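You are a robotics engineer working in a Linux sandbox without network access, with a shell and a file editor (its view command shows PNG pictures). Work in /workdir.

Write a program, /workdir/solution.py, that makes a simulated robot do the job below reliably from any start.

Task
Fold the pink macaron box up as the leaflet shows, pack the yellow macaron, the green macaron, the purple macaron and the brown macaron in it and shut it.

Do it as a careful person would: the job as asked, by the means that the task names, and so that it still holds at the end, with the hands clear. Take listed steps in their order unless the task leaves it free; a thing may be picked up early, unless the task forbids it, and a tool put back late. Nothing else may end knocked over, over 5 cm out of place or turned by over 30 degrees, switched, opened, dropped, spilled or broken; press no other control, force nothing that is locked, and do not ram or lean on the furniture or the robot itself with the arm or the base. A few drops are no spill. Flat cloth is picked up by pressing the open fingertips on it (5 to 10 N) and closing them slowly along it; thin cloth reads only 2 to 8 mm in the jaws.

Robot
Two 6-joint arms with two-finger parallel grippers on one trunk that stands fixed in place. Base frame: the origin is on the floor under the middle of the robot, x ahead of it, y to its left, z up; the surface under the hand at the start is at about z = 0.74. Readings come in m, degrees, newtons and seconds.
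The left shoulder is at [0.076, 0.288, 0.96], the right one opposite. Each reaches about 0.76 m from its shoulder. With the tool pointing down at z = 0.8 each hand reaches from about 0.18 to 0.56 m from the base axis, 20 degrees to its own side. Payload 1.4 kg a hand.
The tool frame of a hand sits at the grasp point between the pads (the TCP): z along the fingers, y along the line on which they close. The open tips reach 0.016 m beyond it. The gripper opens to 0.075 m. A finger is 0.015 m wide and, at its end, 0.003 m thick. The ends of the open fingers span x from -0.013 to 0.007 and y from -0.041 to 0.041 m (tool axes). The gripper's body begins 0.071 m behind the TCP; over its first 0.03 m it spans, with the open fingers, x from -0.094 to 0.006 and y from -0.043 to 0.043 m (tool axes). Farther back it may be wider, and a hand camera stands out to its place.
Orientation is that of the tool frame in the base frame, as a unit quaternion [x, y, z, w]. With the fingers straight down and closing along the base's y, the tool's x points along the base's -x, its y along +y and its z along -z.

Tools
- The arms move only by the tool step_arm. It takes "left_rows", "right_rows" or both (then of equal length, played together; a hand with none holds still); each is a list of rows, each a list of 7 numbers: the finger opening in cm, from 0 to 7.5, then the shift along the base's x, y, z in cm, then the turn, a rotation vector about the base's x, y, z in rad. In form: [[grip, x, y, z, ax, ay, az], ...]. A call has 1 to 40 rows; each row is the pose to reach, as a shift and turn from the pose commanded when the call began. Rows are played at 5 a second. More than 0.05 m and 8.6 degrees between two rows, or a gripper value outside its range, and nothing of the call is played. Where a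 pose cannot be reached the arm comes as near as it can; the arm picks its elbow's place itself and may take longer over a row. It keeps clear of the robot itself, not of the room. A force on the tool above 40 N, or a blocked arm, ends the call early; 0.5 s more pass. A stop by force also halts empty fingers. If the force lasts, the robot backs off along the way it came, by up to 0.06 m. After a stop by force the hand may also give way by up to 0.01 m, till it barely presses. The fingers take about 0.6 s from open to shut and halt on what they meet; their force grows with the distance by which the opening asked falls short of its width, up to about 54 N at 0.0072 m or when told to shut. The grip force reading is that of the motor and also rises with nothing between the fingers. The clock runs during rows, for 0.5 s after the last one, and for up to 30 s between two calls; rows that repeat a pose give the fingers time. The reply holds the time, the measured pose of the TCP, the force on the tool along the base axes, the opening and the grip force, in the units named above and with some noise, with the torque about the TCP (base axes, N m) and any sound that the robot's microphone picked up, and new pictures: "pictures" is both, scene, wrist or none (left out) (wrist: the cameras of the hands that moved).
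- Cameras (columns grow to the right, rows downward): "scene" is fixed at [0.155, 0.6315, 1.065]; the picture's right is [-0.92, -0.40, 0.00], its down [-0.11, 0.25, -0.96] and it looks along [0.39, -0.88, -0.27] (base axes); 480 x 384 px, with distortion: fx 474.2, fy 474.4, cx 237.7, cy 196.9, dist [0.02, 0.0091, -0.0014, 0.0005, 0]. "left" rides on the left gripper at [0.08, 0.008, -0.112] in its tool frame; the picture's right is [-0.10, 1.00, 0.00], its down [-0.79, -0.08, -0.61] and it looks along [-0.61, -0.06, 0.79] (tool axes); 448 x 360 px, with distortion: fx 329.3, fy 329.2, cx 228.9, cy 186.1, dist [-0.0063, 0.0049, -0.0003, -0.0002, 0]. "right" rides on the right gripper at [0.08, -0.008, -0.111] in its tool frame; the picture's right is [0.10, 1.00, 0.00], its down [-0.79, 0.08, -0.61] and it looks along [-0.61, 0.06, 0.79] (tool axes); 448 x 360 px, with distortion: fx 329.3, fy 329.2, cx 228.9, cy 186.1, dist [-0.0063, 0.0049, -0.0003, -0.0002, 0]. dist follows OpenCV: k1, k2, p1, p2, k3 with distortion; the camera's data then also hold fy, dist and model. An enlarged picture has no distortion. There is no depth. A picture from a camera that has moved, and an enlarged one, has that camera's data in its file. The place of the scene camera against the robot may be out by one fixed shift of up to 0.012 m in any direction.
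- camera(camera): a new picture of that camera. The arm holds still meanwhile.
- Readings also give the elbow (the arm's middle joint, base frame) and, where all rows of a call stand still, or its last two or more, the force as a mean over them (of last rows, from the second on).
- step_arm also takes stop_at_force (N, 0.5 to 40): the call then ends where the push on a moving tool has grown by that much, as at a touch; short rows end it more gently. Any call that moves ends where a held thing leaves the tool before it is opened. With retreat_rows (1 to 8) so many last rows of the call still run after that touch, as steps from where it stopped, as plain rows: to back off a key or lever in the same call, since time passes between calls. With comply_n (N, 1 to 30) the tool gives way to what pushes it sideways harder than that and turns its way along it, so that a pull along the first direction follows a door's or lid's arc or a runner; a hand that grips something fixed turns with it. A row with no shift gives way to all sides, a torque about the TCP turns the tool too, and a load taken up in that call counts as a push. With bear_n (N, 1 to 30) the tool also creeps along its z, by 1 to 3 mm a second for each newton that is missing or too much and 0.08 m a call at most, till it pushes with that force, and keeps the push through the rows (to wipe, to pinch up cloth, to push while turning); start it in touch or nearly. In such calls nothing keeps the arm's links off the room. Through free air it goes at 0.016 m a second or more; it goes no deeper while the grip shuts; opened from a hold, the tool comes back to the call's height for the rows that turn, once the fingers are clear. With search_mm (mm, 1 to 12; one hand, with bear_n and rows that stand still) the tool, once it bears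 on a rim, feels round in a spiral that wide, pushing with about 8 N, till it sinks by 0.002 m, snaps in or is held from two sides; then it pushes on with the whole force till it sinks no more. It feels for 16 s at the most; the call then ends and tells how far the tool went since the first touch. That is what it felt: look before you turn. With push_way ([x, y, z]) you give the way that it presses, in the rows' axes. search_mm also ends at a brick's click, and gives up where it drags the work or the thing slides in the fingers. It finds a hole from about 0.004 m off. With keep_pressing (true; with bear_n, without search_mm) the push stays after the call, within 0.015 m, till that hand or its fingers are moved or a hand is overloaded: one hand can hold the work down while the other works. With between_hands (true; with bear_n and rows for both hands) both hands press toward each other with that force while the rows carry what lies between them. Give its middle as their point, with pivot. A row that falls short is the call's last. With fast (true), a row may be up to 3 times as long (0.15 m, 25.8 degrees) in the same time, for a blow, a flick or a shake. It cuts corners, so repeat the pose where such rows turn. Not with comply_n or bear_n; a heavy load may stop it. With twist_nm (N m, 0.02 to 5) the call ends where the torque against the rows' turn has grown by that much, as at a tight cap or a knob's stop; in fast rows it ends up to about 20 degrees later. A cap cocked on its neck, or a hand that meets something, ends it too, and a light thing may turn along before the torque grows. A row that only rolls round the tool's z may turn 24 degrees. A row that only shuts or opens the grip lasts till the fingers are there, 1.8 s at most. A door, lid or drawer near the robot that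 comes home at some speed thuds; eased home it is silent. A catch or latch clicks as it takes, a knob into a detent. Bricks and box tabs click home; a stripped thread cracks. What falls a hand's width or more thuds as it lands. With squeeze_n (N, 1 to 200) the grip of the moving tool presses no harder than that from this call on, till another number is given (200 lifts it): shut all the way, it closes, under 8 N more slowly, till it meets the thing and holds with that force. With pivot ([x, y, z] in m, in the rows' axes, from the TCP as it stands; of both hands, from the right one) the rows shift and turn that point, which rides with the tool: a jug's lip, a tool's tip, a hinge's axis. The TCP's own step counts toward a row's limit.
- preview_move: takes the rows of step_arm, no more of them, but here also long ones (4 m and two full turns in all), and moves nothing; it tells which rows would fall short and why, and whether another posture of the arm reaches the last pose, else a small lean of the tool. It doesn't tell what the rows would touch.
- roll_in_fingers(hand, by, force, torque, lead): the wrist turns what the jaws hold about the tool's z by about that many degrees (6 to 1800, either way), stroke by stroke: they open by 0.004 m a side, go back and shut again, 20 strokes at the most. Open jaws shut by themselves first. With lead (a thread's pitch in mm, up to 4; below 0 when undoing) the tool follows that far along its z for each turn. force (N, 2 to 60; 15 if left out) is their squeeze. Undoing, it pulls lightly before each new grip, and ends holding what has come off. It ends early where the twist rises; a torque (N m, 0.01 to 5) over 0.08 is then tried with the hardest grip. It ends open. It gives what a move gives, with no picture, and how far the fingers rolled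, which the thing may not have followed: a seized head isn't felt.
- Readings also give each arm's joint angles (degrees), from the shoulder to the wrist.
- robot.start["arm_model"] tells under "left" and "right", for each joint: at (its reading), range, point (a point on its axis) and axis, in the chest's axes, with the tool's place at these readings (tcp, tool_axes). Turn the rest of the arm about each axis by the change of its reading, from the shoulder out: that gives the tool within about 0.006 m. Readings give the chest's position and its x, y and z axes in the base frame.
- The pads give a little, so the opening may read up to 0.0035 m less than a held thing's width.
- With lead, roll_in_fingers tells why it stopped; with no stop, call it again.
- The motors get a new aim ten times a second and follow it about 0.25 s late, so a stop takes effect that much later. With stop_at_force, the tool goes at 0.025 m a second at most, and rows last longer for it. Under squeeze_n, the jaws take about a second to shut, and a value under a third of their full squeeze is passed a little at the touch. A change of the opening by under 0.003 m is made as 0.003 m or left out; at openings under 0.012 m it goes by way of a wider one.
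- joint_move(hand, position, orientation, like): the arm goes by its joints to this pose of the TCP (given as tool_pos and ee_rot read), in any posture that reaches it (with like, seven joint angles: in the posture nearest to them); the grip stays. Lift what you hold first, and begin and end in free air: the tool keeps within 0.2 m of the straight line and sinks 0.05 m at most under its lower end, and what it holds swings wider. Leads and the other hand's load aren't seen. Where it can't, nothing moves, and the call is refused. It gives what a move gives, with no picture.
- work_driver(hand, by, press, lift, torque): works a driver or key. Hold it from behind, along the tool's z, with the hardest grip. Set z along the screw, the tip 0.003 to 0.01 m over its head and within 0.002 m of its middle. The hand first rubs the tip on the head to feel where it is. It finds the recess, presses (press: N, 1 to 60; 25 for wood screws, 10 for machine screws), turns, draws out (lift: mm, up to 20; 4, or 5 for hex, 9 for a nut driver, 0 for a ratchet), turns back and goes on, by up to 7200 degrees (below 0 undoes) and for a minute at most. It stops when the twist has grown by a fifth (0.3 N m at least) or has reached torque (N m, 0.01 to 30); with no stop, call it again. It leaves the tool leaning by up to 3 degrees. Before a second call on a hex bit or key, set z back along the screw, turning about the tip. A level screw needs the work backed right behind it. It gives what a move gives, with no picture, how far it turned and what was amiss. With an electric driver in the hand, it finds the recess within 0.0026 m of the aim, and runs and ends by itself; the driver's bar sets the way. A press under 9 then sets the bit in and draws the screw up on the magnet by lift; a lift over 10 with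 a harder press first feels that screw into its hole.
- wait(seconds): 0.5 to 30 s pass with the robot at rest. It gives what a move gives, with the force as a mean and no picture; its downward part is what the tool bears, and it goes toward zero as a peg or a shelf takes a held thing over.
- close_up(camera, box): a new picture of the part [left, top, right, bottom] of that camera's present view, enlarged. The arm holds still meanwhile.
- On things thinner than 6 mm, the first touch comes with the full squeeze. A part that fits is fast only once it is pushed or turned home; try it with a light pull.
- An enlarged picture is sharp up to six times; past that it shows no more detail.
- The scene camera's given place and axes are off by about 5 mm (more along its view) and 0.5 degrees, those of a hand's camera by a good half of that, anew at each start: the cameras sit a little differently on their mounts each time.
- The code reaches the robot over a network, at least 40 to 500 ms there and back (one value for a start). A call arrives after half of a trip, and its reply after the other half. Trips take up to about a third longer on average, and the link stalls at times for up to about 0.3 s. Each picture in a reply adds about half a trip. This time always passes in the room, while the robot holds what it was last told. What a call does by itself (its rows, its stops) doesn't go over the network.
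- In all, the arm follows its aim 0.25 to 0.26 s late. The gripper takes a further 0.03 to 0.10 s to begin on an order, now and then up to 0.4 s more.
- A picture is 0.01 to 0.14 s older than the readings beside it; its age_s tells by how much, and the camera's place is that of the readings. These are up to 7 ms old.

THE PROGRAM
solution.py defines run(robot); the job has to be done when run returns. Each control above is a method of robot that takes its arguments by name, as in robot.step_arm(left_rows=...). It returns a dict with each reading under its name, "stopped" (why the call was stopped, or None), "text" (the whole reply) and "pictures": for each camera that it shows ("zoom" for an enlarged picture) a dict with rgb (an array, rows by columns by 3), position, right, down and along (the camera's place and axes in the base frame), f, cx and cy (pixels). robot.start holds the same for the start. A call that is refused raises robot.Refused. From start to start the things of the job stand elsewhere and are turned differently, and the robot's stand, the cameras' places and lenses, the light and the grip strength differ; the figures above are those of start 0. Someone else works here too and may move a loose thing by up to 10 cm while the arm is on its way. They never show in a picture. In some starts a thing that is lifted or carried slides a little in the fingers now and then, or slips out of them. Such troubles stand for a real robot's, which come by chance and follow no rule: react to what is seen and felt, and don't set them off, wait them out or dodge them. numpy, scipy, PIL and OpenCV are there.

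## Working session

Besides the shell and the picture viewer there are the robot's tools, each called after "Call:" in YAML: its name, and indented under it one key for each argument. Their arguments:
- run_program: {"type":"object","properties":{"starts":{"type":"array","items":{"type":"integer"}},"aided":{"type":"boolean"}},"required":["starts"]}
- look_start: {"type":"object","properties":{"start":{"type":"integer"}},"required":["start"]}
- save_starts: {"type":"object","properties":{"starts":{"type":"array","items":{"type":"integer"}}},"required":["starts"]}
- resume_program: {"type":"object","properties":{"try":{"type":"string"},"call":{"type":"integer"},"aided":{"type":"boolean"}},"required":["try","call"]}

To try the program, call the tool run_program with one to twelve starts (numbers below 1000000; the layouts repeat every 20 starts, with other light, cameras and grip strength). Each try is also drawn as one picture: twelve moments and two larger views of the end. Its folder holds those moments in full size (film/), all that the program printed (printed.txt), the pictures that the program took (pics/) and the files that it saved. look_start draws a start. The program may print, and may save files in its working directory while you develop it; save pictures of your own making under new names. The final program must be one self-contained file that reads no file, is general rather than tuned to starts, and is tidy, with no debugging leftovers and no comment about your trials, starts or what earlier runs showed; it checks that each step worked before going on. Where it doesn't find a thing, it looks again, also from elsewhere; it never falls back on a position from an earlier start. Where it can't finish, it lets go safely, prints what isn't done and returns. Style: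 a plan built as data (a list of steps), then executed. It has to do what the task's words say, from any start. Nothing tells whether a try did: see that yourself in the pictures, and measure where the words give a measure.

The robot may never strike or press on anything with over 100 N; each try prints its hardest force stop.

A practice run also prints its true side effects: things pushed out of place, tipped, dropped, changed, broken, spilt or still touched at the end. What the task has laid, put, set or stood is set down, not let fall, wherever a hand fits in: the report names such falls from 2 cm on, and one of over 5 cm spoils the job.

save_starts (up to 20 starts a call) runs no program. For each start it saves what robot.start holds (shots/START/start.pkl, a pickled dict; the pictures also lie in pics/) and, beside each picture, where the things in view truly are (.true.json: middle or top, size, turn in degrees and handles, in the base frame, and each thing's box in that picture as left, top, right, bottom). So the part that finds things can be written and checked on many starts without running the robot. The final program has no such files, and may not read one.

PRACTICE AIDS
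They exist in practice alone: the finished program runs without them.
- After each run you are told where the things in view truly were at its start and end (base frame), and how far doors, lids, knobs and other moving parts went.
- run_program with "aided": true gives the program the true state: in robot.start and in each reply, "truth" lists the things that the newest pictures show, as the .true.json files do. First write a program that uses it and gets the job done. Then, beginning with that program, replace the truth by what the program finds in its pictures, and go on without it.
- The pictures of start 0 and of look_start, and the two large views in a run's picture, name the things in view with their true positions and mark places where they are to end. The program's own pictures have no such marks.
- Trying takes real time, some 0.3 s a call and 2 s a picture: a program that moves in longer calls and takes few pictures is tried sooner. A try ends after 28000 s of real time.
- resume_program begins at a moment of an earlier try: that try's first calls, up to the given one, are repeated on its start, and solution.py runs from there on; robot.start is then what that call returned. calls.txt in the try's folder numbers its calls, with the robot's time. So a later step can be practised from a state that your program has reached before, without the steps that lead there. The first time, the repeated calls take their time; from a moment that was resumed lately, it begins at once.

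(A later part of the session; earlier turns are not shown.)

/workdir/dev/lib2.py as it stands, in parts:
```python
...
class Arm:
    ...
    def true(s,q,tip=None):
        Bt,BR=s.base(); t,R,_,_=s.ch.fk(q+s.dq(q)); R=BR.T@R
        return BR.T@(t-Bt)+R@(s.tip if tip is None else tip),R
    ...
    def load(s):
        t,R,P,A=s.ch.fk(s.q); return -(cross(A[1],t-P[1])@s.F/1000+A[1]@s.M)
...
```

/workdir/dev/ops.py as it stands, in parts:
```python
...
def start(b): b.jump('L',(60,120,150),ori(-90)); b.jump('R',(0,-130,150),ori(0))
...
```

```bash
cd /workdir; grep -v '^touch\|^meet' runs/064_start2/printed.txt | sed -n '1,200p' | grep -n '==\|box ' | cut -c1-150 | head -32; python3 - <<'E'
import json,glob,pickle,numpy as np
for n in range(20):
    T={}
    for f in sorted(glob.glob(f'shots/{n}/pics/*.true.json')):
        for t in json.load(open(f))['things']: T[(t['name'],tuple(np.round(t.get('centre',t.get('top',[0,0,0])),2)))]=t
    st=pickle.load(open(f'shots/{n}/start.pkl','rb'))
    b=[t for k,t in T.items() if k[0]=='pink macaron box']; m=sorted([(int(t['centre'][1]*1000),int(t['centre'][0]*1000)) for k,t in T.items() if k[0]=='macaron'])
    print(n,[(int(t['centre'][0]*1000),int(t['centre'][1]*1000),t['centre'][2],(t.get('yaw',0)+360)%360-180) for t in b],'mac',[(x,y) for y,x in m],'cam',np.round(st['pictures']['scene']['position'],2),set(k[0] for k in T if 'macaron' not in k[0]))
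E
```

```text
1:== step 0 pinlid [] at call 285
3:== step 1 wover [1] at call 296
5:   308  box 0 -0 0.0 tilt 9 bw=4 rbe=80 l=5 rlw=67 rs=89 lbe=78 llw=97 rfe~90 ls=89 fw~89 lfe~90 wt~84 iw=95 lf=67
6:== step 2 wover [-1] at call 308
8:   320  box 0 -0 0.2 tilt 9 bw=4 rbe=80 l=5 rlw=97 rs=89 lbe=78 llw=97 rfe~90 ls=89 fw~89 lfe~90 wt~84 iw=95 lf=67
9:== step 3 unpin [] at call 320
10:== step 4 grab [] at call 322
12:== step 5 up [] at call 324
13:   330  box -1 -2 -1.1 tilt 2 bw=24 rbe=81 l=15 rlw=97 rs~89 lbe=80 llw=97 rfe~90 ls=89 fw=90 lfe~90 wt=84 iw=96 lf~67
15:   332  box -2 2 -1.0 tilt 0 bw=88 rbe=90 l=18 rlw=97 rs~89 lbe=90 llw=97 rfe~90 ls=89 fw=90 lfe~90 wt=83 iw=98 lf~67
17:   334  box -2 3 -0.8 tilt 0 bw=36 rbe~90 l=12 rlw=97 rs=89 lbe~90 llw=97 rfe~90 ls=89 fw=90 lfe~90 wt=82 iw=98 lf=67
18:== step 6 shut [] at call 334
19:   337  box -3 1 -0.7 tilt 0 bw=89 rbe=90 l=20 rlw=97 rs~89 lbe=90 llw=97 rfe~90 ls~89 fw=90 lfe~90 wt=83 iw=98 lf=67
22:== pivot 338
23:   340  box -3 3 -1.1 tilt 0 bw=90 rbe=90 l=25 rlw=97 rs~89 lbe=90 llw=97 rfe~90 ls~89 fw=90 lfe~90 wt=82 iw=97 lf=67
26:   342  box -2 2 -0.4 tilt 0 bw=90 rbe=90 l=65 rlw=97 rs~89 lbe=90 llw=97 rfe~90 ls~89 fw=90 lfe~90 wt=82 iw=97 lf=67
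29:== horn 342
30:   344  box -2 2 -0.7 tilt 0 bw=90 rbe=90 l=64 rlw=97 rs~89 lbe=90 llw=97 rfe~90 ls~89 fw=89 lfe~90 wt=82 iw=97 lf=81
33:   346  box -2 3 -0.4 tilt 0 bw=90 rbe=90 l=65 rlw=97 rs~89 lbe=90 llw=97 rfe~90 ls~89 fw=90 lfe~90 wt=82 iw=97 lf=94
36:   348  box -2 3 -0.4 tilt 0 bw=90 rbe=90 l=69 rlw=97 rs~89 lbe=90 llw=97 rfe~90 ls~89 fw=90 lfe~90 wt=82 iw=97 lf=103
39:   350  box -2 3 -0.4 tilt 0 bw=89 rbe=90 l=72 rlw=97 rs~89 lbe=90 llw=97 rfe~90 ls~89 fw=90 lfe~90 wt=82 iw=97 lf=103
42:   352  box -2 4 -0.4 tilt 0 bw=90 rbe=90 l=75 rlw=97 rs~89 lbe=90 llw=97 rfe~90 ls~89 fw=90 lfe~90 wt=82 iw=97 lf=106
45:== out 352
46:   354  box -3 5 -0.4 tilt 0 bw=87 rbe=89 l=88 rlw=97 rs~89 lbe=89 llw=97 rfe~90 ls~89 fw=89 lfe~90 wt=82 iw=97 lf=90
49:   356  box -3 5 -0.4 tilt 0 bw=89 rbe=90 l=93 rlw=97 rs~89 lbe=90 llw=96 rfe~90 ls~89 fw=90 lfe~90 wt=83 iw=97 lf=86
52:== release 356
53:   358  box -3 5 -0.4 tilt 0 bw=88 rbe=89 l=94 rlw=97 rs~89 lbe=89 llw=96 rfe~90 ls~89 fw=90 lfe~90 wt=83 iw=96 lf=85
56:   360  box -3 5 -0.4 tilt 0 bw=88 rbe=89 l=94 rlw=97 rs~89 lbe=89 llw=96 rfe~90 ls~89 fw=90 lfe~90 wt=83 iw=96 lf=85
59:== end at call 360
0 [(342, -54, 0.741, 18.0)] mac [(545, -150), (544, -70), (544, 10), (543, 90)] cam [0.16 0.63 1.06] set()
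1 [(269, -62, 0.741, -10.0)] mac [(446, -213), (445, -133), (444, -53), (442, 27)] cam [0.1  0.58 1.12] set()
2 [(332, -8, 0.741, 7.0)] mac [(540, -139), (538, -59), (537, 21), (535, 101)] cam [0.13 0.63 1.16] set()
3 [(322, 75, 0.741, -23.0)] mac [(538, -71), (538, 9), (539, 89), (539, 169)] cam [-0.08 -0.94  1.34] set()
4 [(355, 13, 0.741, -18.0)] mac [(546, 11), (545, 91), (544, 171), (543, 251)] cam [ 0.04 -0.67  1.23] set()
5 [(318, 9, 0.741, 6.0)] mac [(530, -108), (535, -28), (539, 52), (544, 131)] cam [0.07 0.67 1.03] set()
6 [(337, -35, 0.741, -18.0)] mac [(545, -120), (545, -40), (545, 40), (545, 120)] cam [0.2  0.67 1.17] set()
7 [(323, 26, 0.741, 2.0)] mac [(476, -198), (481, -118), (487, -38), (492, 42)] cam [-0.13  1.25  1.52] {'ribbed ring', 'beaded ring'}
8 [(381, 69, 0.741, -34.0)] mac [(595, -120), (595, -40), (595, 40), (595, 120)] cam [ 0.12 -0.87  1.08] set()
9 [(317, -60, 0.741, -1.0)] mac [(496, -150), (495, -70), (495, 10), (495, 90)] cam [ 0.01 -0.84  1.12] set()
10 [(357, -44, 0.741, -13.0)] mac [(540, -89), (542, -9), (543, 71), (544, 150)] cam [ 0.21 -0.85  1.09] set()
11 [(261, -13, 0.741, 7.0)] mac [(493, -123), (492, -43), (491, 37), (489, 117)] cam [-0.06 -0.77  1.12] {'long plate'}
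12 [(391, 2, 0.741, -17.0)] mac [(591, -92), (590, -12), (588, 68), (586, 148)] cam [0.08 0.67 1.15] set()
13 [(274, 37, 0.741, -21.0)] mac [(488, -46), (490, 34), (493, 114), (495, 194)] cam [ 0.05 -0.7   1.2 ] set()
14 [(384, 32, 0.741, 18.0)] mac [(595, -170), (595, -90), (595, -10), (595, 70)] cam [ 0.07 -0.88  1.08] {'beaded ring'}
15 [(303, 136, 0.741, 5.0)] mac [(475, -129), (479, -49), (484, 31), (488, 111)] cam [-0.05  1.06  1.2 ] {'ribbed ring', 'beaded ring', 'roller handle'}
16 [(229, 154, 0.741, 5.0)] mac [(428, -62), (434, 18), (439, 97), (444, 177)] cam [-0.01  1.13  1.11] {'ribbed ring', 'beaded ring', 'long plate', 'roller handle'}
17 [(297, 52, 0.741, -10.0)] mac [(479, -189), (483, -109), (487, -29), (491, 51)] cam [0.1  0.68 1.2 ] set()
18 [(273, 40, 0.741, 2.0)] mac [(483, -64), (486, 15), (489, 95), (491, 175)] cam [-0.02 -0.9   1.21] {'ribbed ring', 'long plate'}
19 [(273, 46, 0.741, -23.0)] mac [(495, -70), (495, 10), (495, 90), (495, 170)] cam [0.21 0.77 1.04] set()
```

```bash
cd /workdir; python3 - <<'E'
import pickle,numpy as np,cv2
z=[]
for n in range(20):
    st=pickle.load(open(f'shots/{n}/start.pkl','rb'))
    im=np.hstack([cv2.resize(st['pictures'][k]['rgb'],(160,128),interpolation=cv2.INTER_AREA) for k in('left','right','scene')])[...,::-1].copy()
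    cv2.putText(im,str(n),(4,16),0,.55,(255,255,0),2); z.append(im)
cv2.imwrite('/tmp/g.png',np.vstack([np.hstack(z[i:i+4]) for i in range(0,20,4)]))
for n in (0,1,16):
    st=pickle.load(open(f'shots/{n}/start.pkl','rb')); print(n,{k:st[k] for k in st if k not in('pictures','arm_model','text')})
E
```

```text
0 {'stopped': None, 't': 0.0, 'left_tool_pos': [0.3265, 0.0792, 0.9519], 'left_ee_rot': [0.005, 1.0, 0.0, 0.006], 'left_force': [0.0, 0.5, -1.0], 'left_moment': [0.01, 0.05, -0.04], 'left_grip_width': 0.075, 'left_grasp_force': 0.1, 'left_joint angles': [35.6, 23.9, 0.0, 81.8, 73.7, 90.4, 35.1], 'left_elbow': [0.163, 0.2261, 1.2009], 'right_tool_pos': [0.3601, -0.1638, 0.9521], 'right_ee_rot': [-0.004, 1.0, 0.004, 0.003], 'right_force': [0.2, -0.8, 0.3], 'right_moment': [-0.02, -0.01, 0.0], 'right_grip_width': 0.075, 'right_grasp_force': 0.0, 'right_joint angles': [21.5, 21.4, 0.0, 85.4, 72.7, 89.6, 21.0], 'right_elbow': [0.168, -0.257, 1.206], 'chest position': [-0.0001, -0.0002, 0.9598], 'chest axes': [[1.0, 0.0, 0.0], [0.0, 1.0, 0.0], [0.0, 0.0, 1.0]]}
1 {'stopped': None, 't': 0.0, 'left_tool_pos': [0.3268, 0.0742, 0.9518], 'left_ee_rot': [0.005, 1.0, -0.001, 0.003], 'left_force': [-1.0, 0.8, -0.7], 'left_moment': [-0.02, 0.0, -0.03], 'left_grip_width': 0.075, 'left_grasp_force': 0.0, 'left_joint angles': [36.1, 24.8, 0.0, 80.6, 74.2, 90.1, 35.6], 'left_elbow': [0.1659, 0.2231, 1.2], 'right_tool_pos': [0.3226, -0.2278, 0.9982], 'right_ee_rot': [-0.005, 1.0, 0.005, 0.002], 'right_force': [-1.3, 0.0, -0.3], 'right_moment': [0.03, 0.01, -0.03], 'right_grip_width': 0.075, 'right_grasp_force': 0.1, 'right_joint angles': [13.0, 9.1, 0.0, 90.5, 80.0, 89.5, 12.5], 'right_elbow': [0.12, -0.2859, 1.221], 'chest position': [0.0, 0.0001, 0.9597], 'chest axes': [[1.0, 0.0,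 0.0], [0.0, 1.0, 0.0], [0.0, 0.0, 1.0]]}
16 {'stopped': None, 't': 0.0, 'left_tool_pos': [0.3286, 0.2223, 0.9887], 'left_ee_rot': [0.004, 1.0, 0.002, 0.004], 'left_force': [0.0, 0.4, 0.2], 'left_moment': [0.0, -0.03, 0.0], 'left_grip_width': 0.0749, 'left_grasp_force': 0.0, 'left_joint angles': [14.2, 10.6, 0.0, 90.9, 78.2, 90.4, 13.7], 'left_elbow': [0.1268, 0.283, 1.2189], 'right_tool_pos': [0.291, -0.4086, 0.9767], 'right_ee_rot': [0.003, 1.0, -0.001, -0.006], 'right_force': [-0.8, -0.1, 0.8], 'right_moment': [-0.01, 0.01, -0.03], 'right_grip_width': 0.0749, 'right_grasp_force': 0.1, 'right_joint angles': [-21.4, 5.7, 0.0, 99.5, 75.4, 90.3, -21.0], 'right_elbow': [0.1032, -0.3169, 1.2229], 'chest position': [-0.0001, -0.0, 0.9599], 'chest axes': [[1.0, 0.0, 0.0], [0.0, 1.0, 0.0], [0.0, 0.0, 1.0]]}
```

View /tmp/g.png

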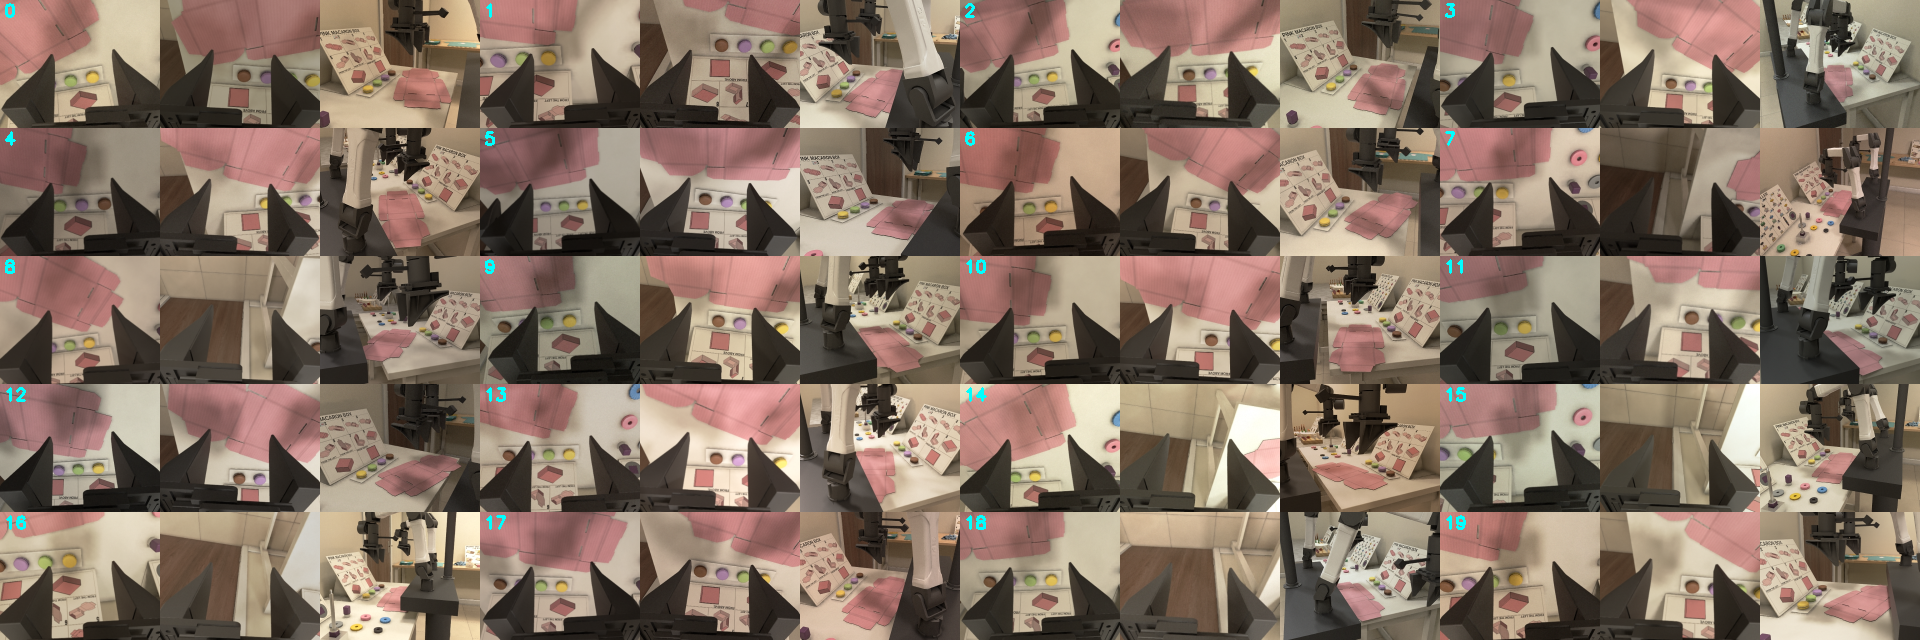

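```bash
cd /workdir; cat > /tmp/c.py <<'E'
import pickle,numpy as np,cv2,json
np.set_printoptions(precision=2,suppress=True,linewidth=170)
import sys; sys.path.insert(0,'dev')
def white(rgb):
    im=cv2.GaussianBlur(rgb.astype('f4'),(0,0),1.5)[::3,::3].reshape(-1,3); l=im.mean(1)
    ok=(im.max(1)<250)&(l>0.6*np.percentile(l,95)); c=im[ok]/l[ok,None]
    p=c[:,0]+.55*c[:,2]-1.55*c[:,1]; sel=abs(p-np.percentile(p,15))<.05
    return np.median(c[sel],0),np.median(l[ok][sel])
z=[];tips=[]
for n in range(20):
    st=pickle.load(open(f'shots/{n}/start.pkl','rb')); o=[]
    for h in('left','right'):
        rgb=st['pictures'][h]['rgb']; w,L=white(rgb); im=cv2.GaussianBlur(rgb.astype('f4'),(0,0),.8)/w; l=im.mean(2); p=(im[...,0]+.55*im[...,2]-1.55*im[...,1])/(l+5)
        m=p>.15; f=l[280:300,20:50].mean()
        o.append(f"{w} L{L:.0f} fing {f/L:.2f} pink {np.percentile(p[m],[20,50,80]) if m.sum()>2000 else ''} l {np.median(l[m])/L if m.sum()>2000 else 0:.2f}")
        z.append(np.vstack([cv2.resize(np.clip(im/L*190,0,255).astype('u1')[...,::-1],(192,154),interpolation=cv2.INTER_AREA),cv2.cvtColor(cv2.resize(np.clip(p*400+60,0,255).astype('u1'),(192,154),interpolation=cv2.INTER_AREA),cv2.COLOR_GRAY2BGR)]))
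    if n%2==0: print(n,' | '.join(o))
cv2.imwrite('/tmp/g.png',np.vstack([np.hstack(z[i:i+10]) for i in (0,10,30)]))
print({k:v for k,v in st['pictures']['left'].items() if k!='rgb'})
E
python3 /tmp/c.py
```

```text
0 [1.1  1.03 0.87] L191 fing 0.24 pink [0.33 0.35 0.35] l 0.72 | [1.1  1.03 0.87] L134 fing 0.30 pink [0.31 0.34 0.35] l 0.82
2 [1.09 1.03 0.88] L186 fing 0.14 pink [0.32 0.34 0.35] l 0.61 | [1.09 1.03 0.88] L182 fing 0.27 pink [0.32 0.33 0.35] l 0.68
4 [1.1  1.01 0.89] L127 fing 0.17 pink [0.32 0.34 0.35] l 0.74 | [1.1  1.01 0.89] L172 fing 0.29 pink [0.31 0.33 0.34] l 0.85
6 [1.17 1.   0.83] L163 fing 0.20 pink [0.3  0.32 0.34] l 0.66 | [1.12 1.01 0.86] L168 fing 0.23 pink [0.3  0.32 0.33] l 0.75
8 [1.11 1.01 0.88] L165 fing 0.25 pink [0.32 0.33 0.34] l 0.75 | [1.14 1.01 0.85] L146 fing 0.49 pink  l 0.00
10 [1.11 1.02 0.87] L166 fing 0.21 pink [0.32 0.34 0.35] l 0.69 | [1.1  1.02 0.89] L187 fing 0.29 pink [0.3  0.33 0.35] l 0.80
12 [1.05 1.02 0.93] L195 fing 0.11 pink [0.31 0.33 0.34] l 0.63 | [1.07 1.01 0.92] L191 fing 0.23 pink [0.32 0.33 0.34] l 0.70
14 [1.06 1.03 0.9 ] L215 fing 0.16 pink [0.33 0.35 0.35] l 0.69 | [1.14 1.03 0.83] L169 fing 0.40 pink [0.19 0.21 0.22] l 1.28
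16 [1.1  1.02 0.88] L184 fing 0.24 pink [0.3  0.32 0.36] l 0.79 | [1.13 1.02 0.84] L167 fing 0.46 pink [0.15 0.16 0.16] l 0.49
18 [1.09 1.03 0.88] L180 fing 0.20 pink [0.32 0.34 0.34] l 0.70 | [1.15 1.01 0.84] L165 fing 0.48 pink  l 0.00
{'position': array([0.26, 0.22, 1.06]), 'right': array([ 0.11,  0.99, -0.  ]), 'down': array([ 0.78, -0.08,  0.62]), 'along': array([ 0.62, -0.07, -0.79]), 'f': 329.3, 'cx': 228.9, 'cy': 186.1, 'fy': 329.2, 'dist': array([-0.01,  0.  , -0.  , -0.  ,  0.  ]), 'model': 'radial', 'age_s': 0.046}
```

View /tmp/g.png

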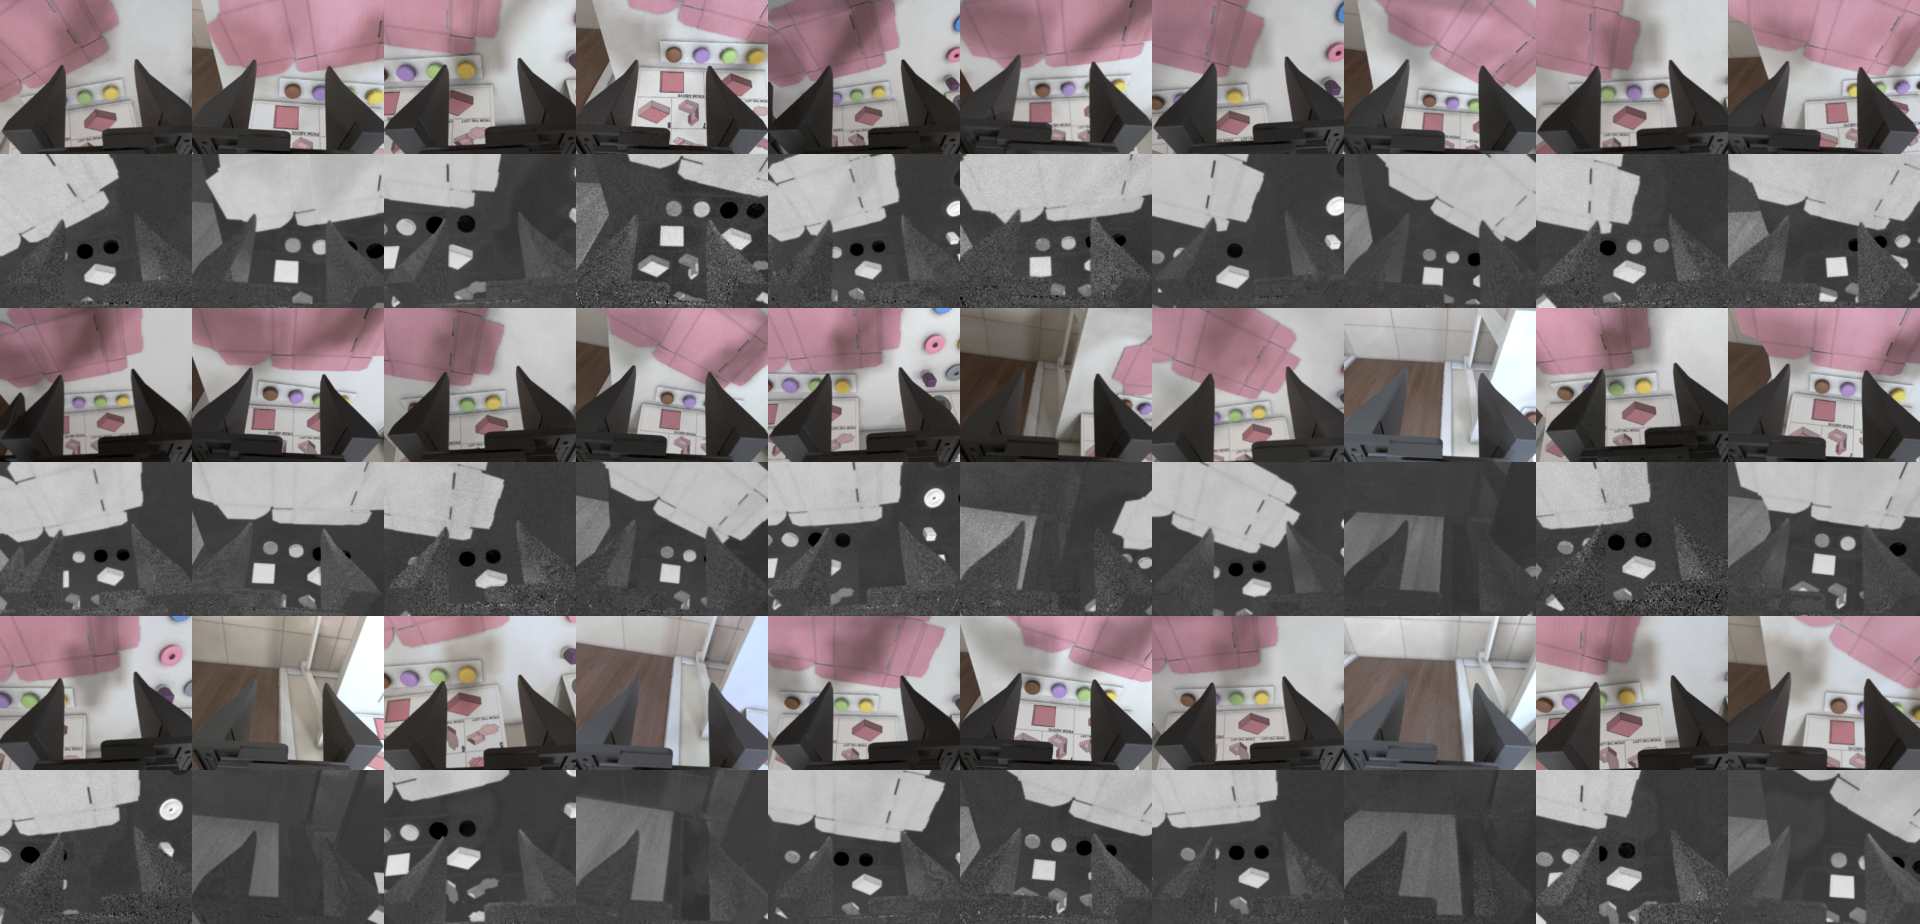

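```bash
cd /workdir; cat > /tmp/c2.py <<'E'
import pickle,numpy as np,cv2,json
from scipy.spatial.transform import Rotation as Rot
np.set_printoptions(precision=1,suppress=True,linewidth=170)
z=[]
for n in range(12):
    st=pickle.load(open(f'shots/{n}/start.pkl','rb'))
    for h in('left','right'):
        p=st['pictures'][h]; R=Rot.from_quat(st[h+'_ee_rot']).as_matrix(); t=np.array(st[h+'_tool_pos']); C=np.c_[p['right'],p['down'],p['along']]
        m=R.T@(p['position']-t)*1000; Cm=R.T@C
        def pr(X): X=(np.array(X,float)-m)@Cm; return np.array([p['cx']+p['f']*X[0]/X[2],p['cy']+p['fy']*X[1]/X[2]])
        if h=='left': print(n,h,m,np.degrees(np.arctan2(-Cm[0,2],Cm[2,2])).round(1),p['f'],p['cx'],p['cy'],pr((7,39,16)))
        for s in(-1,1):
            c=pr((7,s*39,16)); k=4; M=np.array([[k,0,80-k*c[0]],[0,k,60-k*c[1]]]); im=cv2.warpAffine(p['rgb'][...,::-1],M,(160,200),flags=cv2.INTER_CUBIC); im=(255*(im/255)**.7).astype('u1')
            P=np.array([pr(x) for x in((7,s*37.5,-10),(7,s*37.5,16),(7,s*40.5,16),(7,s*46,-10))]); cv2.polylines(im,[((P-c)*k+[80,60]).astype(int)],False,(0,255,0),1); z.append(im)
cv2.imwrite('/tmp/g.png',np.vstack([np.hstack(z[i:i+12]) for i in range(0,48,12)]))
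E
python3 /tmp/c2.py
```

```text
0 left [  79.5    9.2 -111.8] 37.6 329.3 228.9 186.1 [313.5 132.2]
1 left [  80.7    8.2 -111.6] 37.7 329.3 228.9 186.1 [315.4 134.4]
2 left [  80.2    6.6 -111.4] 37.7 329.3 228.9 186.1 [319.  133.1]
3 left [  81.3    8.1 -111.9] 37.5 329.3 228.9 186.1 [315.3 136. ]
4 left [  80.5    9.  -111.7] 37.6 329.3 228.9 186.1 [313.7 134.3]
5 left [  79.5    9.2 -111.5] 37.6 329.3 228.9 186.1 [313.6 132.5]
6 left [  79.3    8.9 -111.9] 37.6 329.3 228.9 186.1 [314.  131.6]
7 left [  80.5    8.9 -111.8] 37.6 329.3 228.9 186.1 [314.1 133.9]
8 left [  81.     8.2 -111.4] 37.5 329.3 228.9 186.1 [315.8 136.3]
9 left [  80.1    8.6 -111.5] 37.5 329.3 228.9 186.1 [314.  134.4]
10 left [  80.4    9.  -111.6] 37.6 329.3 228.9 186.1 [314.3 134.6]
11 left [  79.5    6.5 -111.6] 37.7 329.3 228.9 186.1 [319.9 131.4]
```

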